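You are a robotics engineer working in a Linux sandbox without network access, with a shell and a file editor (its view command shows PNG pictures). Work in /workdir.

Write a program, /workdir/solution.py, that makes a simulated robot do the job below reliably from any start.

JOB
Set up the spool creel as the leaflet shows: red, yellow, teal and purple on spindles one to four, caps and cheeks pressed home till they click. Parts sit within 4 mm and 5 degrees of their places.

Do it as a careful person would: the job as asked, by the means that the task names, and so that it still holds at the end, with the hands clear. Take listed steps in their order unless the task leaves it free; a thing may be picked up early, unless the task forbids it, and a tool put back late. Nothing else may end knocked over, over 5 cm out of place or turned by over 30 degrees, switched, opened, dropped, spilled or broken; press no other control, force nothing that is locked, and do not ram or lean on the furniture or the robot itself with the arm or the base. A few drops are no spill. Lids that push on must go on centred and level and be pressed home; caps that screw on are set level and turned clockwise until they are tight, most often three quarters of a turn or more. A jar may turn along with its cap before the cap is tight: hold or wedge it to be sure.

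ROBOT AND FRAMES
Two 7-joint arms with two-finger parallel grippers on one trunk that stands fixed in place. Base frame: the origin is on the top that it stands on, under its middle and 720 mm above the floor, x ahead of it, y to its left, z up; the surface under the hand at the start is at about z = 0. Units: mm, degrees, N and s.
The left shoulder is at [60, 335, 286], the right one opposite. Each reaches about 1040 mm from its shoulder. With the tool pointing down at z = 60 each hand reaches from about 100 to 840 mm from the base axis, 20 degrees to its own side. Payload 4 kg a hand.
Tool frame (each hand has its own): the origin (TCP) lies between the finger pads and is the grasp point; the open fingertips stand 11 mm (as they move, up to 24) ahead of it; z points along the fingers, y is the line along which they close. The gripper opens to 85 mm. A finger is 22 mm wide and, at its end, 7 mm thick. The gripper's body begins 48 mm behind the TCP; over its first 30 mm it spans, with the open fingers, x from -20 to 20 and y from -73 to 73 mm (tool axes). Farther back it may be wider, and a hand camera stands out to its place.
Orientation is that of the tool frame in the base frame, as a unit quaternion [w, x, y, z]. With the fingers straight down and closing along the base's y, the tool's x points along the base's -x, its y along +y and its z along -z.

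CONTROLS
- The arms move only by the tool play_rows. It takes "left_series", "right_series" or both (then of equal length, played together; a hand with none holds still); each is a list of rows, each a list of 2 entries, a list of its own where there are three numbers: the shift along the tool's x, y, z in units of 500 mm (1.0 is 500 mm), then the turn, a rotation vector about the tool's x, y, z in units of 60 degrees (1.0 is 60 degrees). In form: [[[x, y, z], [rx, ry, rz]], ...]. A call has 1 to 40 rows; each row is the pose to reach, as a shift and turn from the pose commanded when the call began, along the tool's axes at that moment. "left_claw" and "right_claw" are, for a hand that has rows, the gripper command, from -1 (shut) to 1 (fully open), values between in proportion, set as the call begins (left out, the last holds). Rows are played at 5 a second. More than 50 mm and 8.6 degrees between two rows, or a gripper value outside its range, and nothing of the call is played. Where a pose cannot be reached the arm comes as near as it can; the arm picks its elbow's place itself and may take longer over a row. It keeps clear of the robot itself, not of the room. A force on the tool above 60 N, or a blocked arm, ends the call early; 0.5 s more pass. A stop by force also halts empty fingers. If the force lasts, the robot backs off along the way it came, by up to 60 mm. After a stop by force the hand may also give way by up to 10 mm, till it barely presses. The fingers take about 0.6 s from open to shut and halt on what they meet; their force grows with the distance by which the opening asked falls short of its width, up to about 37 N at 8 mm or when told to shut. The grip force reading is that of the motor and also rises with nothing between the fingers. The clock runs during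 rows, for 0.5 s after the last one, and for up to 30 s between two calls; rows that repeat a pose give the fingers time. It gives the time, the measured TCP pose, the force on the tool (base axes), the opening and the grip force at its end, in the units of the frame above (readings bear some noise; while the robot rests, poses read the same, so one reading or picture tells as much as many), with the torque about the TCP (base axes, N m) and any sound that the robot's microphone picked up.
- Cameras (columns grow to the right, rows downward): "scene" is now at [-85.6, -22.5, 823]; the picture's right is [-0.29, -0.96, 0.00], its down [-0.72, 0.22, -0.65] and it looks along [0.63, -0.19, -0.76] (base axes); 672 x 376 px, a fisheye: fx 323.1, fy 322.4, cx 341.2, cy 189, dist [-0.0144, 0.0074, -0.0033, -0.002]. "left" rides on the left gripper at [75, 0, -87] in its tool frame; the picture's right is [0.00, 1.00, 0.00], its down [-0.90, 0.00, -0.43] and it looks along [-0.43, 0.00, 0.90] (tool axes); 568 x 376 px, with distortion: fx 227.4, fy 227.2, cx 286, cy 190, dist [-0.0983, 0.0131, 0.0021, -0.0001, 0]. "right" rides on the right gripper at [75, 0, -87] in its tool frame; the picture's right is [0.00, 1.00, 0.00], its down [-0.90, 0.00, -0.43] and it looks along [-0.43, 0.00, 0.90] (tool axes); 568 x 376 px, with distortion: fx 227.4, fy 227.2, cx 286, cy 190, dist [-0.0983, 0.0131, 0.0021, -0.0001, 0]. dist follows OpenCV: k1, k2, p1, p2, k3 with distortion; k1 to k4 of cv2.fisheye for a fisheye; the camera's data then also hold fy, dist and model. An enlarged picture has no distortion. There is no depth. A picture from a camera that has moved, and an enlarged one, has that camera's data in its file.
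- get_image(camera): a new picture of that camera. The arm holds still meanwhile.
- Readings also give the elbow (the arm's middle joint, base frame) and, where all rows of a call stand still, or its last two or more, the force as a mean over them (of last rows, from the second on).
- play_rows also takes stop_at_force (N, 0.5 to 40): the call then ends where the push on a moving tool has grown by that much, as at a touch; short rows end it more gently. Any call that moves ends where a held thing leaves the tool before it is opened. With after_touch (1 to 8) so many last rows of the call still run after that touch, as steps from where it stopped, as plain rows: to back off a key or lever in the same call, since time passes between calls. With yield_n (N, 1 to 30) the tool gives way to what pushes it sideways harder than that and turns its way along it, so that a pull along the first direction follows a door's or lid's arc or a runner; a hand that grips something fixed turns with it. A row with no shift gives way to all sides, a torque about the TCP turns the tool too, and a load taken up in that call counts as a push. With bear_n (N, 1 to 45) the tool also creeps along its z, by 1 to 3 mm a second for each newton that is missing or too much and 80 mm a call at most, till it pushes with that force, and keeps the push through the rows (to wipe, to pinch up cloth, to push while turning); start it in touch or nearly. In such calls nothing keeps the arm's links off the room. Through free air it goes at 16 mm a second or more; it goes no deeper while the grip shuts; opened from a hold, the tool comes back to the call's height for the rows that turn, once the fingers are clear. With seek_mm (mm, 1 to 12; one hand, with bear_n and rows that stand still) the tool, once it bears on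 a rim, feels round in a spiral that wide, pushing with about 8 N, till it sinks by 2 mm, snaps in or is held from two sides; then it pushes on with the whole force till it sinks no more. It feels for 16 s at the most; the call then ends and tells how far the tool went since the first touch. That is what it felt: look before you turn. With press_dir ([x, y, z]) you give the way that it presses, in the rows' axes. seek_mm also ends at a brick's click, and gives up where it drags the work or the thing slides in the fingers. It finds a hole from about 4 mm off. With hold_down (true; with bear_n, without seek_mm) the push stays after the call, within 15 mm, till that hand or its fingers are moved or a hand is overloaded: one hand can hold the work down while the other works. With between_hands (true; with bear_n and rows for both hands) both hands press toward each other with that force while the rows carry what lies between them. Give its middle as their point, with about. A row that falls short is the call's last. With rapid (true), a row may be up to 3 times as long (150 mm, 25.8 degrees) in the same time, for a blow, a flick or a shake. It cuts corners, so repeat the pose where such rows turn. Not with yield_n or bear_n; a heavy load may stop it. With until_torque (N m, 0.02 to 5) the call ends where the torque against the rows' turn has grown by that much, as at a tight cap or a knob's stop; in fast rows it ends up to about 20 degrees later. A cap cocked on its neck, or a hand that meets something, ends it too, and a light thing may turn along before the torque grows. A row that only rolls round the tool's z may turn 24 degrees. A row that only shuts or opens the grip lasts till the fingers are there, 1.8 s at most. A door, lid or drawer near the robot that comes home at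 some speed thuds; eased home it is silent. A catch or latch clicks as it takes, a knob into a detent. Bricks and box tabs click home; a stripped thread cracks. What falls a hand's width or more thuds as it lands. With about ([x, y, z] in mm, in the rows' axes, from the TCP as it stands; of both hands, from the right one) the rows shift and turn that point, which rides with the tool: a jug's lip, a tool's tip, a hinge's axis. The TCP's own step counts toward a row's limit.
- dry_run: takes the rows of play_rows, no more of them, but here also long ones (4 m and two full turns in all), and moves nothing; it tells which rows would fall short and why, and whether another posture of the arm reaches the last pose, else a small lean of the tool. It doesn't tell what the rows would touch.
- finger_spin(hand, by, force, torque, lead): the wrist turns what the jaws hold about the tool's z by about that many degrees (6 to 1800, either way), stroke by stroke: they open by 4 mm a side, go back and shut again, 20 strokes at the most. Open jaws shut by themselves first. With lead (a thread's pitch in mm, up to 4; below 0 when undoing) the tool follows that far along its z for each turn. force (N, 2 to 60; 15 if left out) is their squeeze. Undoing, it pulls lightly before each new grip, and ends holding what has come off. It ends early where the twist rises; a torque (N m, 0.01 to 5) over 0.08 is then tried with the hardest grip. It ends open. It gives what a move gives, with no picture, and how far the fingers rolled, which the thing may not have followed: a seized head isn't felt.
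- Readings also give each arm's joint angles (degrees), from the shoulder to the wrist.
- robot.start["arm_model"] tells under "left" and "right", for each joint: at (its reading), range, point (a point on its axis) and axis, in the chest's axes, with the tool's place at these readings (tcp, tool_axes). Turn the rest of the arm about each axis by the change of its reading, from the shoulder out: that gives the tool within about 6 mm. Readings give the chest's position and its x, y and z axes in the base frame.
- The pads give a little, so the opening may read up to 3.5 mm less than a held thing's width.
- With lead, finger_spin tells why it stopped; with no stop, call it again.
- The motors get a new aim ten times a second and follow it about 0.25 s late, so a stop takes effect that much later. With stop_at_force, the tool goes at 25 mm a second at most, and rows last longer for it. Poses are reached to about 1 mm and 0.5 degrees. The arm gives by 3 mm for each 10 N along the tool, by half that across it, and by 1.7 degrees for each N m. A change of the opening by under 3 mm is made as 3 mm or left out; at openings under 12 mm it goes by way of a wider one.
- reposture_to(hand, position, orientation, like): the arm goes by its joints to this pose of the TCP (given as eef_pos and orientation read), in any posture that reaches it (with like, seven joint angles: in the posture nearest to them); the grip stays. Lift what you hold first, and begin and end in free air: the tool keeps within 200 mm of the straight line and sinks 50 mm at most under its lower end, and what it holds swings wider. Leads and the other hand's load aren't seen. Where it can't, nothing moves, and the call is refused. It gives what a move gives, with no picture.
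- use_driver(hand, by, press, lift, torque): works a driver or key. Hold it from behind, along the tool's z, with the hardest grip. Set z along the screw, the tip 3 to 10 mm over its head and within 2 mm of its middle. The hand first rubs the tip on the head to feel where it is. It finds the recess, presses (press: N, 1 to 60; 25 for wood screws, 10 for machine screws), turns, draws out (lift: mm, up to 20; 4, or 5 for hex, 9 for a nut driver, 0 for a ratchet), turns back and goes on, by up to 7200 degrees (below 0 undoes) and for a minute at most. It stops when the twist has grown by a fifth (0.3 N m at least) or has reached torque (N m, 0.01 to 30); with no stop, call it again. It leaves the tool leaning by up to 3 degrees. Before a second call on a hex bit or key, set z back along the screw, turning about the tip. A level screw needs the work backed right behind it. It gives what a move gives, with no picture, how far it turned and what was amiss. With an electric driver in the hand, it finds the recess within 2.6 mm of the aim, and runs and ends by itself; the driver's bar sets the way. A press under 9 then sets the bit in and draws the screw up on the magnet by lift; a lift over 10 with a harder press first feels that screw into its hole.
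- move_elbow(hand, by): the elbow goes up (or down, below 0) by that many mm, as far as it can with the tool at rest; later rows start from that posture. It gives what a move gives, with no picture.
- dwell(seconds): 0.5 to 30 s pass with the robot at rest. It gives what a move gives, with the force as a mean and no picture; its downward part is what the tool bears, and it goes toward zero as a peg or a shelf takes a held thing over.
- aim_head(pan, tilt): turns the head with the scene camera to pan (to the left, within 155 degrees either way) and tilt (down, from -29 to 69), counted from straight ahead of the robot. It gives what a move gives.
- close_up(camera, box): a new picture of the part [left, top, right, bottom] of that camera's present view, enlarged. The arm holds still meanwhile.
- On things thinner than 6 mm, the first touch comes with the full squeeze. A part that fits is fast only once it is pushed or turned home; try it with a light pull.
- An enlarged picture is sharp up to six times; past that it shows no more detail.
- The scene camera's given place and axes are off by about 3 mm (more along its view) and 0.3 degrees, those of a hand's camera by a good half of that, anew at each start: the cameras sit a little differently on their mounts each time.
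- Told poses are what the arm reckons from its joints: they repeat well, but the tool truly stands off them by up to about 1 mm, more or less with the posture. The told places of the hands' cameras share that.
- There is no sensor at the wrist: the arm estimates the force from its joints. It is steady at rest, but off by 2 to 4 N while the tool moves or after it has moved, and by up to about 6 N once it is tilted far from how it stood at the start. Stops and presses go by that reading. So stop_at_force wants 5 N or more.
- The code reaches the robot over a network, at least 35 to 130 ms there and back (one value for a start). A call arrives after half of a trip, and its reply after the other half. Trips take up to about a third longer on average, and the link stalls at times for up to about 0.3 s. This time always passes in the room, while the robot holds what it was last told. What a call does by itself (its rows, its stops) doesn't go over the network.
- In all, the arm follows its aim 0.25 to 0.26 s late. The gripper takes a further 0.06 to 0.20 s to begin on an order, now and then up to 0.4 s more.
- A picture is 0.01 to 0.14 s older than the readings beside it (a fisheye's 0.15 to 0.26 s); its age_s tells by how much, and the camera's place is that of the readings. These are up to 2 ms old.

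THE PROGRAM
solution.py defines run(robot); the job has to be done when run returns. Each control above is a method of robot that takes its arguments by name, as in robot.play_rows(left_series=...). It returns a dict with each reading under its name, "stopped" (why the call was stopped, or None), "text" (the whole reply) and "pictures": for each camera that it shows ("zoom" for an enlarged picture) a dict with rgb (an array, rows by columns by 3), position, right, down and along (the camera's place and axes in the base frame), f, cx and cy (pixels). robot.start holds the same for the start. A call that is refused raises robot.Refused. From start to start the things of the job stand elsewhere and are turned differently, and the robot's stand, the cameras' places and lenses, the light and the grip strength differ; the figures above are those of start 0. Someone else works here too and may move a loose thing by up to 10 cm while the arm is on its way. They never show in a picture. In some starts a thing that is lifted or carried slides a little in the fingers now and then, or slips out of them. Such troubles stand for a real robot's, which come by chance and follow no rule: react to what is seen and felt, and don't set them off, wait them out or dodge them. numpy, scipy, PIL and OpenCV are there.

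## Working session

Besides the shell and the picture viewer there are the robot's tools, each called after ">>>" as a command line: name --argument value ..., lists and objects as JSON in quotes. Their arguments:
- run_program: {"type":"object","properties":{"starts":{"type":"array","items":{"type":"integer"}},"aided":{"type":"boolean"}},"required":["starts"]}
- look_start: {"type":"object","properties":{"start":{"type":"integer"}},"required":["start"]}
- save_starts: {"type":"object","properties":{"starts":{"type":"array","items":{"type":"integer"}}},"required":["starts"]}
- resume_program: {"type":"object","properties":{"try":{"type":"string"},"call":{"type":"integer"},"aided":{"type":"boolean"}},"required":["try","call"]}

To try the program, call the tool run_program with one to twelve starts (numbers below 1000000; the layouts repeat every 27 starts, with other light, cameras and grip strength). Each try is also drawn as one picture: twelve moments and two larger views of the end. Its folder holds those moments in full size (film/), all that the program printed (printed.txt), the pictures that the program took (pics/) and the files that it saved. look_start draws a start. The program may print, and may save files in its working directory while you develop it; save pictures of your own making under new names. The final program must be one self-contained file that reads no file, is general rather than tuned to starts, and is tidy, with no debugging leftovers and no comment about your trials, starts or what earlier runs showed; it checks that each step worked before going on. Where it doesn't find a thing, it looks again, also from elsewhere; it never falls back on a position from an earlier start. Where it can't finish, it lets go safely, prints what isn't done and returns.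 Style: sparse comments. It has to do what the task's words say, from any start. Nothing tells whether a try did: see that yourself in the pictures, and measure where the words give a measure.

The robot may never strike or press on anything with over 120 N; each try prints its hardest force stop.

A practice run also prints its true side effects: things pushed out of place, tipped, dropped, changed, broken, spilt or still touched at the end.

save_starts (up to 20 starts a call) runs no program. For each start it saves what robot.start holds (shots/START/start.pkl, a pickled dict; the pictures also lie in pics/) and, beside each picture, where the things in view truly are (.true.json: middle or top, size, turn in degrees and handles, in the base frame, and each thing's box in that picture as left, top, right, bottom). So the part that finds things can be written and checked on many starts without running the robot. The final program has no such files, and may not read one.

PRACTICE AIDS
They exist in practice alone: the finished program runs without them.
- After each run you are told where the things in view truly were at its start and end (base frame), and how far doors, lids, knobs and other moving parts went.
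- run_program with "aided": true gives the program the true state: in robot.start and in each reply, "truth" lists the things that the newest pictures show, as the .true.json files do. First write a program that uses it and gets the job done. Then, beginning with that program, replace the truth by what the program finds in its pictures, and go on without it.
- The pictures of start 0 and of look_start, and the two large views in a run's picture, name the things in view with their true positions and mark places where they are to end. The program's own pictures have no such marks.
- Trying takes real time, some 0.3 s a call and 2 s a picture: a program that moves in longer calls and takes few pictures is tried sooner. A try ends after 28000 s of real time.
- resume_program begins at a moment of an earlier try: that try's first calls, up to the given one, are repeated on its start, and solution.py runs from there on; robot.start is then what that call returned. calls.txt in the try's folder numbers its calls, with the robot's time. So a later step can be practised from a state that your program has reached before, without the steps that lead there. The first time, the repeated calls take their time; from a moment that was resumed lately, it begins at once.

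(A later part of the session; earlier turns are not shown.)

```bash
cd /workdir; cat src/a_geom.py src/b_parts.py src/c_view.py
```

```text
"""Sets up the spool creel: washers, spools, caps, cheeks, reed and tension bars, in the leaflet's order."""
import contextlib
import dataclasses
import functools
import itertools
import re

import cv2
import numpy as np
from scipy.ndimage import gaussian_filter1d
from scipy.optimize import least_squares
from scipy.spatial.transform import Rotation

UP = np.array([0.0, 0.0, 1.0])


# ---------------------------------------------------------------- poses (4 x 4, mm and degrees)

def shift(x=0.0, y=0.0, z=0.0):
    T = np.eye(4)
    T[:3, 3] = x, y, z
    return T


def turn(x=0.0, y=0.0, z=0.0):
    T = np.eye(4)
    T[:3, :3] = Rotation.from_rotvec([x, y, z], degrees=True).as_matrix()
    return T


def inv(T):
    return np.linalg.inv(T)


def apply(T, points):
    return np.asarray(points, float) @ T[:3, :3].T + T[:3, 3]


def rotvec(T):
    return Rotation.from_matrix(T[:3, :3]).as_rotvec(degrees=True)


def unit(v):
    return v / np.maximum(np.linalg.norm(v, axis=-1, keepdims=True), 1e-9)


def yaw_of(T):
    return np.degrees(np.arctan2(T[1, 0], T[0, 0]))


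def lean_of(T):
    return np.degrees(np.arccos(np.clip(T[2, 2], -1, 1)))


def apart(A, B):
    return np.linalg.norm(A[:3, 3] - B[:3, 3])


def numbers(T):
    return np.r_[T[:3, 3], rotvec(T)]


def pose_of(six):
    return shift(*six[:3]) @ turn(*six[3:])


def blend(A, B, t):
    T = A @ turn(*rotvec(inv(A) @ B) * t)
    T[:3, 3] = A[:3, 3] + (B[:3, 3] - A[:3, 3]) * t
    return T


# ---------------------------------------------------------------- shapes

class Piece:
    """A box, or a cylinder along one axis, between two corners; a cut one is taken out of its solid."""

    def __init__(self, x, y, z, axis=None, cut=False, drawn=True):
        span = np.array([(-s, s) if np.isscalar(s) else s for s in (x, y, z)], float)
        self.middle, self.half = span.mean(1), np.ptp(span, axis=1) / 2
        self.axis, self.cut, self.drawn = axis, cut, drawn

    def distance(self, points):
        p = np.abs(points - self.middle)
        if self.axis is None:
            d = p - self.half
        else:
            a, b, c = self.axis, (self.axis + 1) % 3, (self.axis + 2) % 3
            d = np.stack([p[..., a] - self.half[a], np.hypot(p[..., b], p[..., c]) - self.half[b]], -1)
        return np.linalg.norm(np.maximum(d, 0), axis=-1) + np.minimum(d.max(-1), 0)

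    def creases(self, step):
        """Yields points, their tangents and two normals of the faces that meet there."""
        E = np.eye(3)
        if self.axis is None:
            for a, s, t in itertools.product(range(3), (-1, 1), (-1, 1)):
                u, v = E[(a + 1) % 3] * s, E[(a + 2) % 3] * t
                points = self.middle + (u + v) * self.half + self.along(a, step)
                yield [np.broadcast_to(w, points.shape) for w in (points, E[a], u, v)]
            return
        a, radius = self.axis, self.half[(self.axis + 1) % 3]
        angle = np.linspace(0, 2 * np.pi, max(24, int(2 * np.pi * radius / step)), endpoint=False)[:, None]
        out = np.cos(angle) * E[(a + 1) % 3] + np.sin(angle) * E[(a + 2) % 3]
        for s in (-1, 1):
            points = self.middle + out * radius + E[a] * s * self.half[a]
            yield [np.broadcast_to(w, points.shape) for w in (points, np.cross(E[a], out), out, E[a] * s)]

    def flanks(self, eye, step):
        """Yields the two lines where a cylinder's side turns away from the eye."""
        axis, radius = np.eye(3)[self.axis], self.half[(self.axis + 1) % 3]
        to_eye = (eye - self.middle) * (1 - axis)
        cos = radius / max(np.linalg.norm(to_eye), 1e-6)
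        for s in (-1, 1) if cos < 0.7 else ():
            out = unit(to_eye) * cos + np.cross(axis, unit(to_eye)) * s * np.sqrt(1 - cos ** 2)
            points = self.middle + out * radius + self.along(self.axis, step)
            yield [np.broadcast_to(w, points.shape) for w in (points, axis, out)]

    def along(self, a, step):
        n = max(2, int(2 * self.half[a] / step))
        return np.outer((2 * np.arange(n) + 1) / n - 1, np.eye(3)[a] * self.half[a])


class Solid:
    def __init__(self, *pieces, step=2.0):
        self.pieces, self.step = pieces, step
        self.low = np.min([p.middle - p.half for p in pieces if not p.cut], 0)
        self.high = np.max([p.middle + p.half for p in pieces if not p.cut], 0)
        self.middle, self.radius = (self.low + self.high) / 2, np.linalg.norm(self.high - self.low) / 2
        self.sharp = None

    def distance(self, points):
        d = np.min([p.distance(points) for p in self.pieces if not p.cut], 0)
        return np.max([d] + [0.02 - p.distance(points) for p in self.pieces if p.cut], 0)

    def outline(self, eye):
        """Points, tangents and outward directions of the edges that may show from the eye."""
        if self.sharp is None:
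            found = [edge for p in self.pieces if p.drawn for edge in p.creases(self.step)]
            P, T, U, V = (np.concatenate(c) for c in zip(*found))
            sides = np.array([s * U + t * V for s in (-1, 1) for t in (-1, 1)])
            empty = self.distance(P + 0.2 * sides) > 0
            keep = empty.sum(0) % 2 == 1
            self.sharp = P[keep], T[keep], unit((sides * empty[..., None]).sum(0))[keep]
        lines = [line for p in self.pieces if p.drawn and p.axis is not None and not p.cut
                 for line in p.flanks(eye, self.step)]
        return [np.concatenate(c) for c in zip(self.sharp, *lines)]

    def balls(self):
        """Rows of x, y, z and radius that fill the solid, with the corners of its boxes."""
        rows = []
        for p in self.pieces:
            if p.cut:
                continue
            r = p.half.min()
            n = np.ceil(2 * (p.half - r) / max(1.3 * r, 7)).astype(int) + 1
            grid = np.array(list(itertools.product(*map(np.linspace, r - p.half, p.half - r, n)))) + p.middle
            grid = grid[p.distance(grid) < 0.5 - r]
            rim = np.concatenate([edge[0][::1 if p.axis is None else 2] for edge in p.creases(1e3)])
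            if p.axis is None:
                rim = p.middle + p.half * np.array(list(itertools.product((-1, 1), repeat=3)))
            rows += [np.c_[grid, np.full(len(grid), r)], np.c_[rim, np.zeros(len(rim))]]
        return np.concatenate(rows)


class Thing:
    def __init__(self, solid, pose, name=""):
        self.solid, self.pose, self.name = solid, pose, name

    @property
    def middle(self):
        return apply(self.pose, self.solid.middle)

    def at(self, pose):
        return Thing(self.solid, pose, self.name)

    def boxed(self, margin):
        return Thing(Solid(Piece(*zip(self.solid.low - margin, self.solid.high + margin))), self.pose)

    def corners(self):
        return apply(self.pose, list(itertools.product(*zip(self.solid.low, self.solid.high))))

    def distance(self, points):
        return self.solid.distance((points - self.pose[:3, 3]) @ self.pose[:3, :3])

    def hides(self, points, eye):
        """Which of the points this thing hides from the eye."""
        to_eye, reach = unit(eye - points), np.linalg.norm(eye - points, axis=1)
        near = np.linalg.norm(np.cross(self.middle - points, to_eye), axis=1) < self.solid.radius
        live, gone, hidden = np.flatnonzero(near), np.zeros(len(points)), np.zeros(len(points), bool)
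        for _ in range(60):
            if not len(live):
                break
            d = self.distance(points[live] + to_eye[live] * gone[live, None])
            hidden[live[d < 0]] = True
            gone[live] += np.maximum(d, 0.8)
            live = live[(d >= 0) & (gone[live] < reach[live])]
        return hidden


# ---------------------------------------------------------------- the kit's parts, each in its own frame

DECK, TIP = 24.0, 115.6
SPINDLES = [(x, 47.0) for x in (-105, -35, 35, 105)]
SLOTS = [(x, -40.0) for x in (-100, 100)]
PEGS = [(x, 0.0) for x in (-81, -27, 27, 81)]
YARNS = ("red", "yellow", "teal", "purple")
CHEEK_PLACES = [(-65.0, 95.0), (45.0, 95.0)]


def about(middle, half):
    return middle - half, middle + half


BASE = Solid(Piece(145, 80, (0, DECK)),
             *[Piece(about(x, 4), about(y, 4), (DECK - 1, TIP - 2.3), axis=2) for x, y in SPINDLES],
             *[Piece(about(x, 2.5), about(y, 2.5), (TIP - 3, TIP), axis=2) for x, y in SPINDLES],
             *[Piece(about(x, 6.27), about(y, 20.3), (10, DECK), cut=True) for x, y in SLOTS], step=3)
WASHER = Solid(Piece(18.95, 18.95, (0, 5), axis=2), Piece(4.6, 4.6, (0, 5), axis=2, cut=True))
SPOOL = Solid(Piece(26, 26, (0, 5), axis=2), Piece(24.4, 24.4, (1, 69), axis=2), Piece(26, 26, (65, 70), axis=2),
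              Piece(5.1, 5.1, (0, 70), axis=2, cut=True))
CAP = Solid(Piece(10.4, 10.4, (0, 15.8), axis=2), Piece(7.5, 7.5, (15, 17.8), axis=2, drawn=False),
            Piece(4.4, 4.4, (15, 19.8), axis=2), step=1)
CHEEK = Solid(Piece(36, 6, (0, 12)), Piece(20, 6, (-13, 1), drawn=False),
              *[Piece(about(x, 16.2), 6, (12, 36.3)) for x in (-19.8, 19.8)],
              *[Piece(about(s * x, half - inset), 6, (36.3, top)) for s in (-1, 1)
                for x, half in ((9.55, 5.95), (31.25, 4.75)) for inset, top in ((0, 54.3), (1.5, 58.3))])
REED = Solid(Piece(107.7, 3, (0, 61.6)), *[Piece(about(x, 3), 7.2, (0, 61.6)) for x in (-110.5, 110.5)], step=3)
BAR = Solid(Piece(108.5, 4.6, 4.6, axis=0), Piece(115.6, 4.4, 4.4, axis=0, drawn=False),
            *[Piece(about(x, 3), 8.3, 8.3, axis=0) for x in (-110.5, 110.5)])
BOARD = Solid(Piece(110, (-35, 85), (0, 8)),
              *[Piece(about(x, r), r, (7, top), axis=2, drawn=False) for x, _ in PEGS for r, top in ((3, 28), (8, 16))], step=3)
RACK = Solid(Piece(115, 120, (0, 6)), Piece(110, (79, 111), (5, 20), drawn=False),
             *[Piece(about(x, 6), (-110, 50), (5, 28), drawn=False) for x in (-60, 60)], step=3)
LEAFLET = Solid(*[Piece(212, 99 - 0.36 * z, (z, z + 38), drawn=False) for z in range(0, 266, 38)])


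# ---------------------------------------------------------------- pictures

COLOURS = {
    "pale": ((0.03, -0.03, 0.55), (0.13, 0.13, 0.4)),
    "black": ((0.04, 0.0, -1.2), (0.14, 0.14, 0.5)),
    "orange": ((0.49, -0.44, -0.3), (0.12, 0.16, 0.45)),
    "wood": ((0.19, -0.37, 0.1), (0.11, 0.14, 0.55)),
    "brown": ((0.32, -0.26, -1.1), (0.14, 0.17, 0.5)),
    "green": ((-0.47, -0.56, -0.7), (0.2, 0.22, 0.6)),
    "red": ((1.6, 0.2, -1.1), (0.45, 0.35, 0.8)),
    "yellow": ((0.3, -1.7, -0.8), (0.2, 0.45, 0.8)),
    "teal": ((-1.35, 0.0, -1.1), (0.5, 0.2, 0.8)),
    "purple": ((0.8, 0.82, -1.0), (0.3, 0.3, 0.8)),
}


def grid(x, y, step):
    return np.stack(np.meshgrid(np.arange(x[0], x[1] + step / 2, step), np.arange(y[0], y[1] + step / 2, step), 0.0,
                                indexing="ij"), -1)[:, :, 0]


class View:
    """An enlarged, undistorted picture and the camera that took it."""

    def __init__(self, picture, correction=np.eye(4), screens=()):
        self.rgb = np.ascontiguousarray(picture["rgb"])
        self.axes = np.array([picture[k] for k in ("right", "down", "along")], float) @ correction[:3, :3].T
        self.eye = apply(correction, picture["position"])
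        self.f, self.centre = picture["f"], np.array([picture["cx"], picture["cy"]]) - 0.5
        self.size = np.array(self.rgb.shape[1::-1])
        self.screens = screens

    def project(self, points):
        p = (np.asarray(points, float) - self.eye) @ self.axes.T
        return p[..., :2] / np.maximum(p[..., 2:], 1e-3) * self.f + self.centre

    def on_level(self, pixels, z):
        rays = (np.asarray(pixels, float) - self.centre) / self.f @ self.axes[:2] + self.axes[2]
        return self.eye + rays * (z - self.eye[2]) / np.minimum(rays[..., 2:], -1e-3)

    def inside(self, pixels, margin=0):
        return np.all((pixels >= margin) & (pixels <= self.size - 1 - margin), axis=-1)

    def sees(self, points, others=(), margin=0):
        seen = self.inside(self.project(points), margin)
        for thing in [*others, *self.screens]:
            seen[seen] = ~thing.hides(points[seen], self.eye)
        return seen

    def shows(self, thing, others):
        """The share of a thing that nothing else hides."""
        return self.sees(apply(thing.pose, thing.solid.balls[:, :3]), others, 3).mean()

    def sample(self, pixels, image=None):
        pixels = pixels.astype(np.float32)
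        return cv2.remap(self.rgb if image is None else image, pixels[..., 0], pixels[..., 1], cv2.INTER_LINEAR,
                         borderMode=cv2.BORDER_REPLICATE)

    def tone(self):
        """Log red to green, blue to green and brightness, against the table's grey."""
        rgb = np.log(cv2.GaussianBlur(self.rgb.astype(np.float32), (0, 0), 0.6) + 3)
        tone = np.dstack([rgb[..., 0] - rgb[..., 1], rgb[..., 2] - rgb[..., 1], rgb.mean(2)])
        points = grid((0, 650), (-420, 480), 12.0)
        pixels = self.project(points)
        table = self.sample(pixels, tone)[self.inside(pixels)]
        if len(table) < 150:
            table = tone[::4, ::4].reshape(-1, 3)
        off = np.linalg.norm(table[:, :2] - [0.02, -0.06], axis=1)
        table = table[off <= max(0.17, np.percentile(off, 10))]
        return tone - np.median(table[table[:, 2] > np.percentile(table[:, 2], 75) - 0.7], 0)

    def likeness(self, colour, points):
        """From 0 to 1, how much the picture shows that colour at each point of a grid."""
        pixels = self.project(points)
        if colour == "contrast":
            slope = np.linalg.norm(np.gradient(self.sample(pixels, self.tone), axis=(0, 1)), axis=(0, -1))
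            return slope / (slope + 0.08) * self.inside(pixels)
        mean, stray = COLOURS[colour]
        return np.exp(-0.5 * (((self.sample(pixels, self.tone) - mean) / stray) ** 2).sum(-1)) * self.inside(pixels)


class Trace:
    """The edge strength across a thing's outline in one view, and how the outline moves with its pose."""

    def __init__(self, view, thing, frame, screens, spread):
        P, tangents, outward = thing.solid.outline(apply(inv(thing.pose), view.eye))
        P, tangents, outward = apply(thing.pose, P), tangents @ thing.pose[:3, :3].T, outward @ thing.pose[:3, :3].T
        scale = view.f / np.linalg.norm(P - view.eye, axis=1)
        along = view.project(P + 0.1 * tangents) - view.project(P)
        seen = view.sees(P + 0.35 * outward, screens, 3) & (np.linalg.norm(along, axis=1) > 0.02 * scale)
        P, along, self.scale = P[seen], unit(along[seen]), scale[seen]
        self.pixels, self.normals = view.project(P), along[:, ::-1] * [1, -1]

        def drift(moved):
            return ((view.project(moved) - self.pixels) * self.normals).sum(1) * 10

        self.slope = np.stack([drift(apply(frame @ pose_of(nudge) @ inv(frame), P)) for nudge in np.eye(6) * 0.1], 1)
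        self.swell = drift(P + 0.1 * outward[seen])
        self.reach = int(np.clip(2 * np.linalg.norm(self.slope * spread, axis=1).max(initial=0), 6, 150)) + 3
        self.strength = np.zeros((0, 2 * self.reach + 1))
        if len(P):
            line = self.pixels[:, None] + np.arange(-self.reach, self.reach + 1)[:, None] * self.normals[:, None]
            tone = 16 * np.sqrt(view.rgb.astype(np.float32) + 6)
            profile = np.mean([view.sample(line + along[:, None] * k, tone) for k in range(-2, 3)], 0)
            self.strength = np.linalg.norm(gaussian_filter1d(profile, 1.0, axis=1, order=1), axis=2)

    def score(self, steps, slack):
        """How well each of the pose steps lays the outline on edges."""
        edge = self.strength ** 2 / (self.strength ** 2 + 25)
        edge = gaussian_filter1d(edge, max(0.7, slack * np.median(self.scale)), axis=1)
        at = np.clip(np.rint(steps @ self.slope.T).astype(int) + self.reach, 0, 2 * self.reach)
        return edge[np.arange(len(edge)), at].sum(1) * np.sqrt(max(1.0, slack * np.median(self.scale)))

    def nearest_edges(self, step, slack):
        """For each outline point: where its edge is found (pixels), and a weight."""
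        s, n = self.strength, np.arange(len(self.strength))
        off = np.arange(1 - self.reach, self.reach) - (self.slope @ step)[:, None]
        peak = (s[:, 1:-1] >= s[:, :-2]) & (s[:, 1:-1] > s[:, 2:])
        width = np.maximum(0.8, slack * self.scale)[:, None]
        merit = peak * s[:, 1:-1] ** 2 / (s[:, 1:-1] ** 2 + 16) * np.exp(-0.5 * (off / width) ** 2)
        k = merit.argmax(1)
        a, b, c = s[n, k], s[n, k + 1], s[n, k + 2]
        return k + 1 - self.reach + np.clip((c - a) / np.maximum(4 * b - 2 * a - 2 * c, 1e-6), -1, 1), merit[n, k]


def fit(views, things, spread, others=()):
    """Lays the outline of a thing, or of several that move with the first, on the pictures' edges. spread tells how
    unsure its pose is, along and about its own axes. Returns the fitted pose and the share of the outline found."""
    things = things if isinstance(things, list) else [things]
    start, spread = things[0].pose, np.maximum(spread, 1e-3)
    random = np.random.default_rng(0)
    total, share = np.zeros(6), 0.0
    for width in (1.0, 0.3, 0.05):
        frame = start @ pose_of(total)
        here = [thing.at(frame @ inv(start) @ thing.pose) for thing in things]
        traces = [Trace(view, thing, frame, [*here, *others], spread * width) for view in views for thing in here]
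        traces = [t for t in traces if len(t.pixels) > 5]
        if not traces:
            return start, 0.0
        step, worth = np.zeros(6), min(1, 100 / sum(len(t.pixels) for t in traces))
        if width > 0.1:
            steps, size = np.zeros((1, 6)), spread * width
            for _ in range(5):
                slack = 0.35 * np.linalg.norm(size[:3]) / np.sqrt(3)
                tries = steps[random.integers(len(steps), size=2000)] + random.normal(size=(2000, 6)) * size
                tries = np.vstack([steps, tries])
                score = sum(t.score(tries, slack) for t in traces)
                score *= np.exp(-0.01 * (((tries + total) / spread) ** 2).sum(1))
                steps, size = tries[np.argsort(-score)[:30]], size * 0.5
            step = steps[0]
        for slack in (0.6, 0.6, 0.4, 0.4, 0.3, 0.3):
            A, b, found = np.diag(np.r_[spread, 0.2] ** -2), np.r_[-total / spread ** 2, 0], []
            for t in traces:
                offset, weight = t.nearest_edges(step, slack)
                found.append(weight)
                weight, slope = weight * worth / (0.6 ** 2 + (0.3 * t.scale) ** 2), np.c_[t.slope, t.swell]
                A, b = A + slope.T @ (slope * weight[:, None]), b + slope.T @ (offset * weight)
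            step, share = np.linalg.solve(A, b)[:6], np.mean(np.concatenate(found) > 0.15)
        total = numbers(pose_of(total) @ pose_of(step))
    return start @ pose_of(total), share


def best_fit(views, thing, spread, others=()):
    """The same, with a wider second try if much of the outline is missed."""
    pose, share = fit(views, thing, spread, others)
    if share < 0.8:
        wider = fit(views, thing.at(fit(views, thing, np.multiply(spread, 4), others)[0]), spread, others)
        if wider[1] > share + 0.08:
            return wider
    return pose, share
```

```bash
cd /workdir; cat src/c_xfind.py src/d_arm.py src/e_hand.py
```

```text
# ---------------------------------------------------------------- finding things by their colours

def patch(x, y):
    return Solid(Piece(x, y, 1))


def ring(inner, outer):
    return Solid(Piece(outer, outer, 1, axis=2), *[Piece(inner, inner, 2, axis=2, cut=True)] * (inner > 0))


def border(x, y, inner, outer):
    def grown(by, **cut):
        return Piece(*[np.array((-s, s) if np.isscalar(s) else s) + (-by, by) for s in (x, y)], 1, **cut)
    return Solid(grown(outer), grown(inner, cut=True))


class Pattern:
    """Marks (colour, height, weight, area) that together tell a thing from above."""

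    def __init__(self, *marks, step=2.0, yaws=(0,), least=0.4, spacing=20.0):
        self.marks, self.step, self.yaws, self.least, self.spacing = marks, step, yaws, least, spacing
        self.reach = step * np.ceil(max(np.linalg.norm(m[3].middle) + m[3].radius for m in marks) / step)

    def search(self, views, x, y, z=0.0):
        """Scores and poses within these spans of x and y, the best first."""
        around = grid((-self.reach, self.reach), (-self.reach, self.reach), self.step)
        points = grid(np.add(x, (-self.reach, self.reach)), np.add(y, (-self.reach, self.reach)), self.step)
        maps = {(colour, height): np.max([v.likeness(colour, points + UP * (z + height)) for v in views], 0).astype(np.float32)
                for colour, height in {mark[:2] for mark in self.marks}}
        scores = 0
        for colour, height, weight, area in self.marks:
            masks = [(area.distance(apply(turn(z=-yaw), around)) < 0).astype(np.float32) for yaw in self.yaws]
            scores += weight * np.array([cv2.matchTemplate(maps[colour, height], m / m.sum(), cv2.TM_CCORR) for m in masks])
        best, found = scores.max(0), []
        centres = points[len(around) // 2:, len(around) // 2:][:best.shape[0], :best.shape[1]]
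        while best.max() > self.least and len(found) < 20:
            at = np.unravel_index(best.argmax(), best.shape)
            found.append((best[at], shift(*centres[at] + UP * z) @ turn(z=self.yaws[scores[:, at[0], at[1]].argmax()])))
            best[np.linalg.norm(centres - centres[at], axis=-1) < self.spacing] = -np.inf
        return found


ALL_ROUND = range(0, 360, 4)
PATTERNS = {
    "base": Pattern(("orange", DECK, 1, patch(143, 78)), ("orange", DECK, -0.7, border(145, 80, 4, 24)),
                    ("orange", DECK, -0.25, Solid(*[Piece(about(x, 6), about(y, 18), 1) for x, y in SLOTS])),
                    step=4.0, yaws=ALL_ROUND, least=0.3, spacing=400),
    "rack": Pattern(("brown", 8, 1, patch(112, 117)), ("brown", 8, -0.5, border(115, 120, 4, 24)),
                    ("wood", 35, 0.5, Solid(*[Piece(about(x, 34), about(y, 6), 1) for x, y in CHEEK_PLACES])),
                    step=4.0, yaws=ALL_ROUND, least=0.4, spacing=400),
    "board": Pattern(("wood", 8, 0.8, patch(108, (25, 83))), ("wood", 8, -0.5, border(110, (-35, 85), 4, 20)),
                     ("green", 21, 0.8, Solid(*[Piece(about(x, 17), 17, 1, axis=2) for x, _ in PEGS])),
                     step=4.0, yaws=ALL_ROUND, least=0.8, spacing=400),
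    "leaflet": Pattern(("pale", 10, 1, patch(205, (-96, -86))), ("pale", 0, -1, patch(205, (-118, -102))),
                       *[("pale", z, weight, Solid(*[Piece(about(s * x, 7), about(z * 0.36 - 96, 12), 1) for s in (-1, 1)]))
                         for z in (30, 70) for x, weight in ((202, 0.3), (222, -0.3))],
                       step=4.0, yaws=range(-130, -49, 2), least=0.15, spacing=900),
    "far wall": Pattern(("pale", 0, 1, patch((10, 34), 140)), ("pale", 0, -1, patch((-24, 0), 140)),
                        step=4.0, least=-1, spacing=900),
    "side wall": Pattern(("pale", 0, 1, patch(160, (-34, -10))), ("pale", 0, -1, patch(160, (0, 24))),
                         step=4.0, least=-1, spacing=900),
    "washer": Pattern(("green", 5, 1, ring(7, 17)), ("green", 5, -1, ring(24, 29)), least=0.35, spacing=30),
    "spool": Pattern(("wood", 70, 1, ring(8, 23)), ("wood", 70, -0.7, ring(0, 3.5)), ("wood", 70, -0.5, ring(30, 38)),
                     least=0.25, spacing=40),
    "cap": Pattern(("black", 10, 1, ring(0, 8)), ("black", 10, -1, ring(19, 25)), least=0.5, spacing=19),
}
PATTERNS.update({
    "flat cheek": Pattern(("wood", 12, 1, patch(34, (2, 34))), ("wood", 12, 0.5, patch(18, (-12, -2))),
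                          ("wood", 12, 0.5, Solid(*[Piece(about(x, 3.5), (38, 56), 1) for x in (-31, -9.5, 9.5, 31)])),
                          ("wood", 12, -1, border(36, (-14, 58), 4, 14)), yaws=range(0, 360, 6), least=0.6, spacing=30),
    "flat reed": Pattern(("black", 10, 1, border(107, 24, 0, 6)), ("black", 10, -0.7, border(113, 31, 3, 9)),
                         yaws=range(0, 180, 2), least=0.2, spacing=15),
    "flat bar": Pattern(("pale", 8, 1, patch(112, 3.5)), ("contrast", 8, 1, patch(112, 5.5)),
                        *[(colour, 8, -1, border(112, 5, 4, 10)) for colour in ("pale", "contrast")],
                        yaws=range(180), least=0.25, spacing=12),
    **{f"flat {yarn} spool": Pattern((yarn, 40, 1, patch(28, 17)), (yarn, 30, -1, border(35, 26, 2, 12)),
                                     ("wood", 40, 0.5, Solid(*[Piece(about(x, 2.5), 17, 1) for x in (-32.5, 32.5)])),
                                     yaws=range(0, 180, 6), least=0.3, spacing=30) for yarn in YARNS},
})


# ---------------------------------------------------------------- the robot's own shape

LENS = np.array([75.0, 0.0, -87.0])
LENS_AXES = np.array([[0, 1, 0], [-0.902, 0, -0.432], [-0.432, 0, 0.902]])
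POST = Solid(Piece(47, 47, (0, 335), axis=2))
MAST_FOOT = Solid(Piece(50, 50, (0, 75), axis=2), Piece((-65, 75), 27, (70, 110)))


def fingertip(gap):
    """How far the fingertips stand ahead of the TCP at this opening."""
    return np.sqrt(57 ** 2 - (gap / 2 - 6) ** 2) - 33


@functools.lru_cache(None)
def fingers(gap):
    h, t = gap / 2, fingertip(gap)
    pieces = [Piece(20, 63 + 0.14 * gap, (-97, -49), drawn=False)]
    for s in (-1, 1):
        def side(a, b):
            return sorted((s * a, s * b))
        pieces += [Piece(11, side(h, h + 6.5), (t - 37.5, t)),
                   Piece(8, side(h + 1, h + 10.8), (t - 43, t - 6.5), drawn=False),
                   Piece(8, side(h + 1, h + 12.7), (t - 43, t - 9), drawn=False),
                   Piece(15, side(h - 1, h + 30), (t - 57, t - 43), drawn=False),
                   Piece(19, side(max(h - 12, 0), min(h + 46, 75)), (t - 76, t - 56), drawn=False)]
    return Solid(*pieces, step=1.5)


@functools.lru_cache(None)
def hand_balls(gap):
    rest = Solid(Piece(38, 38, (-172, -96), axis=2), Piece((-56, -34), 16, (-125, -80)),
                 Piece((63, 98), 13, (-117, -81)), Piece((35, 70), 9, (-128, -102)),
                 Piece((30, 80), 46, (-178, -128)), Piece(46, 46, (-355, -165), axis=2))
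    return np.concatenate([fingers(gap).balls, rest.balls])


def place_balls(poses, balls):
    """Balls given in a frame, at each of that frame's poses."""
    centres = balls[:, :3] @ np.swapaxes(poses[..., :3, :3], -1, -2) + poses[..., None, :3, 3]
    return np.concatenate([centres, np.broadcast_to(balls[:, 3:], (*centres.shape[:-1], 1))], -1)


def clearance(balls, things, far):
    """The least gap, up to far, between each set of balls and each thing."""
    x, y, z, r = np.ascontiguousarray(balls.reshape(-1, 4).T)
    lows, highs = [c - r - far for c in (x, y, z)], [c + r + far for c in (x, y, z)]
    span = np.min(lows, 1), np.max(highs, 1)
    gaps = np.full((len(balls), len(things)), float(far))
    for k, thing in enumerate(things):
        low, high = thing.corners().min(0), thing.corners().max(0)
        if np.all(span[0] < high) and np.all(span[1] > low):
            near = np.flatnonzero(np.all([(lows[a] < high[a]) & (highs[a] > low[a]) for a in range(3)], 0))
            d = thing.distance(np.c_[x[near], y[near], z[near]]) - r[near]
            np.minimum.at(gaps[:, k], near // (len(r) // len(balls)), d)
    return gaps


def rod(a, b, radius):
    length = np.linalg.norm(b - a)
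    T = shift(*a)
    T[:3, :3] = Rotation.align_vectors([b - a], [UP])[0].as_matrix()
    return Thing(Solid(Piece(radius, radius, (-radius, length + radius), axis=2)), T)


class Arm:
    """Kinematics of one arm, elbow up; its third joint is the free choice."""

    def __init__(self, start, side):
        model = start["arm_model"][side]
        chest = shift(*start["chest position"])
        chest[:3, :3] = np.array(start["chest axes"], float).T
        self.axes, self.points = unit(np.array(model["axis"]) @ chest[:3, :3].T), apply(chest, model["point"])
        self.at, self.limits = np.array(model["at"]), np.array(model["range"], float)
        self.tool = shift(*model["tcp"])
        self.tool[:3, :3] = np.array(model["tool_axes"]).T
        self.tool = chest @ self.tool
        tool, points, axes = (a[0] for a in self.forward(np.zeros((1, 7))))
        self.signs, self.upright = np.sign(axes.sum(1)), tool[:3, :3]
        self.shoulder = np.r_[points[0, :2], points[1, 2]]
        self.lengths = np.diff([*points[1::2, 2], tool[2, 3]])

    def forward(self, joints):
        T = np.tile(np.eye(4), (len(joints), 1, 1))
        points, axes = [], []
        for point, axis, angle in zip(self.points, self.axes, np.radians(joints - self.at).T):
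            points.append(T[:, :3, :3] @ point + T[:, :3, 3])
            axes.append(T[:, :3, :3] @ axis)
            T[:, :3, :3] = T[:, :3, :3] @ Rotation.from_rotvec(np.outer(angle, axis)).as_matrix()
            T[:, :3, 3] = points[-1] - T[:, :3, :3] @ point
        return T @ self.tool, np.stack(points, 1), np.stack(axes, 1)

    def inverse(self, poses, third):
        """Joint angles for each pose, and how far they stay from their limits (negative: out of reach)."""
        upper, fore, hand = self.lengths
        w = poses[:, :3, 3] - hand * poses[:, :3, 2] - self.shoulder
        cos = ((w ** 2).sum(1) - upper ** 2 - fore ** 2) / (2 * upper * fore)
        q4 = np.arccos(np.clip(cos, -1, 1))
        q3 = np.radians(third) * self.signs[2] + np.zeros(len(w))
        a, b, c = fore * np.sin(q4) * np.cos(q3), fore * np.sin(q4) * np.sin(q3), upper + fore * np.cos(q4)
        out = np.sqrt(np.maximum(w[:, 0] ** 2 + w[:, 1] ** 2 - b ** 2, 0))
        q1 = np.arctan2(w[:, 1], w[:, 0]) - np.arctan2(b, out)
        q2 = np.arctan2(out, w[:, 2]) - np.arctan2(a, c)
        elbow = Rotation.from_euler("ZYZ", np.c_[q1, q2, q3]) * Rotation.from_rotvec(np.outer(q4, [0, 1, 0]))
        M = elbow.as_matrix().transpose(0, 2, 1) @ poses[:, :3, :3] @ self.upright.T
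        wrist = np.arctan2(M[:, 1, 2], M[:, 0, 2]), np.arccos(np.clip(M[:, 2, 2], -1, 1)), np.arctan2(M[:, 2, 1], -M[:, 2, 0])
        joints = np.degrees(np.stack([q1, q2, q3, q4, *wrist], 1)) * self.signs
        room = np.minimum(joints - self.limits[:, 0], self.limits[:, 1] - joints)
        room[:, 3] = np.minimum(room[:, 3] * 1.5, joints[:, 3] - 14)
        room[:, 5] = np.minimum(room[:, 5], joints[:, 5] - 8)
        return joints, np.where(out > 60, room.min(1), -1)

    def link_balls(self, joints):
        points = self.forward(joints)[1]
        t = np.linspace(0, 1, 8)[:, None]
        centres = np.concatenate([points[:, 1, None] * (1 - t[2:]) + points[:, 3, None] * t[2:],
                                  points[:, 3, None] * (1 - t[1:]) + points[:, 5, None] * t[1:]], 1)
        return np.concatenate([centres, np.full((*centres.shape[:2], 1), 58.0)], 2)


class Hopeless(Exception):
    """The job can't be finished."""


class Hiccup(Exception):
    """A step did not work out; it may be tried again."""


class Awkward(Hiccup):
    """The part in the fingers has to be set down and taken anew."""


class Lost(Hiccup):
    """A part is not where it was taken to be."""

    def __init__(self, part, how):
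        super().__init__(f"the {part.name} {how}")
        self.part = part


def pointing_down(yaw, tilt=0.0):
    """The tool's orientation. Its camera looks toward yaw; a positive tilt brings the camera over the TCP."""
    return turn(z=yaw) @ turn(y=180 + tilt)


class Hand:
    """One hand's moves and pictures, and what it holds."""

    def __init__(self, robot, side, reading, sounds):
        self.robot, self.side, self.reading, self.sounds = robot, side, reading, sounds
        self.arm = Arm(robot.start, side)
        self.correction, self.calibrated = np.eye(4), False
        self.held, self.grasp = None, None

    def call(self, control, **arguments):
        try:
            reply = getattr(self.robot, control)(**arguments)
        except self.robot.Refused as refusal:
            raise Hiccup(f"{control} was refused: {refusal}") from None
        self.reading.update(reply)
        self.sounds += re.findall("snap|pop", str(reply.get("heard")))
        if self.held and ("left the tool" in str(reply.get("stopped")) or self.gap < self.grasp.width / 2 - 1):
            load, self.held = self.load, None
            raise Lost(load, "slipped out of the fingers")
        return reply

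    @property
    def pose(self):
        T = shift(*self.reading[self.side + "_eef_pos"])
        T[:3, :3] = Rotation.from_quat(np.roll(self.reading[self.side + "_orientation"], -1)).as_matrix()
        return T

    @property
    def joints(self):
        return np.array(self.reading[self.side + "_joint angles"], float)

    @property
    def gap(self):
        return self.reading[self.side + "_finger_gap"]

    @property
    def load(self):
        """What it holds, where that is now."""
        return self.held.at(self.pose @ self.held.pose)

    def balls(self):
        """The hand and its load, in the tool's frame."""
        load = [place_balls(self.held.pose, self.held.solid.balls)] if self.held else []
        return np.concatenate([hand_balls(round(self.gap)), *load])

    def lowest(self, pose):
        """The height of the lowest point of the hand and its load, with the tool at that pose."""
        balls = place_balls(pose, self.balls())
        return (balls[:, 2] - balls[:, 3]).min()

    def links(self, joints=None):
        T, points, _ = (a[0] for a in self.arm.forward((self.joints if joints is None else joints)[None]))
        return [rod(points[1], points[3], 52), rod(points[3], points[5], 48), rod(points[5], apply(T, -150 * UP), 48),
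                Thing(Solid(Piece((-56, 98), 46, (-178, -80)), Piece(20, 75, (-97, 24))), T)]

    def series(self, goals, step, rest):
        start = here = self.pose
        poses = []
        for goal in goals:
            n = int(max(apart(here, goal) / step, np.linalg.norm(rotvec(inv(here) @ goal)) / 6)) + 1
            poses += [blend(here, goal, (i + 1) / n) for i in range(n)]
            here = goal
        steps = [inv(start) @ T for T in poses + poses[-1:] * rest]
        return {self.side + "_series": [[(S[:3, 3] / 500).tolist(), (rotvec(S) / 60).tolist()] for S in steps[:40]]}

    def move(self, *goals, step=20.0, rest=1, **options):
        """Straight lines through the goals."""
        return self.call("play_rows", **self.series(goals, step, rest), **options)

    def approach(self, *goals, **options):
        """The same, gently, where nothing should be met."""
        met = self.move(*goals, stop_at_force=10, **options)["stopped"]
        if met or apart(self.pose, goals[-1]) > 3.5:
            raise Hiccup("the hand met something" if met else "the arm falls short")

    def settle(self, goal, within=0.6):
        """To the goal, and then by what it still falls short."""
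        for _ in range(3):
            self.move(goal, step=15.0, rest=2)
            if apart(self.pose @ shift(z=40), goal @ shift(z=40)) < within:
                break

    def open(self, opening, rest=4):
        return self.call("play_rows", **{self.side + "_series": [[[0, 0, 0], [0, 0, 0]]] * rest,
                                         self.side + "_claw": float(np.clip(opening / 42.5 - 1, -1, 1))})

    def swing(self, start, goal):
        """By the joints from one posture to another, in hops that stay near a straight line."""
        poses = self.arm.forward(np.linspace(start, goal, 9))[0]
        path = poses[:, :3, 3]
        if (np.linalg.norm(path - np.linspace(path[0], path[-1], 9), axis=1).max() > 90
                or path[:, 2].min() < path[[0, -1], 2].min() - 30 or np.abs(goal - start).max() > 130):
            self.swing(start, (start + goal) / 2)
            return self.swing((start + goal) / 2, goal)
        orientation = np.roll(Rotation.from_matrix(poses[-1, :3, :3]).as_quat(), 1)
        reply = self.call("reposture_to", hand=self.side, position=path[-1].tolist(), orientation=orientation.tolist(),
                          like=goal.tolist())
        if reply["stopped"]:
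            raise Hiccup(reply["stopped"])

    def look(self, points=None, margin=0.0):
        """A picture of its camera, enlarged to hold these points."""
        eye, T = self.robot.start["pictures"][self.side], self.pose
        size = np.array(eye["rgb"].shape[1::-1], float)
        low, high = np.zeros(2), size
        if points is not None:
            p = (apply(inv(T), points) - LENS) @ LENS_AXES.T
            p[:, 2] = np.maximum(p[:, 2], 0.55 * np.linalg.norm(p[:, :2], axis=1))
            K = np.array([[eye["f"], 0, eye["cx"]], [0, eye["fy"], eye["cy"]], [0, 0, 1]])
            pixels = cv2.projectPoints(p, np.zeros(3), np.zeros(3), K, np.array(eye["dist"], float))[0][:, 0]
            pad = margin * eye["f"] / p[:, 2:]
            low, high = np.clip((pixels - pad).min(0), 0, size), np.clip((pixels + pad).max(0), 0, size)
            half = size / 2 * np.clip(((high - low) / size).max(), 1 / 6, 1)
            middle = np.clip((low + high) / 2, half, size - half)
            low, high = middle - half, middle + half
        reply = self.call("close_up", camera=self.side, box=[int(round(v)) for v in (*low, *high)])
        return View(reply["pictures"]["zoom"], T @ self.correction @ inv(T), [Thing(fingers(round(self.gap)), T)])
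```

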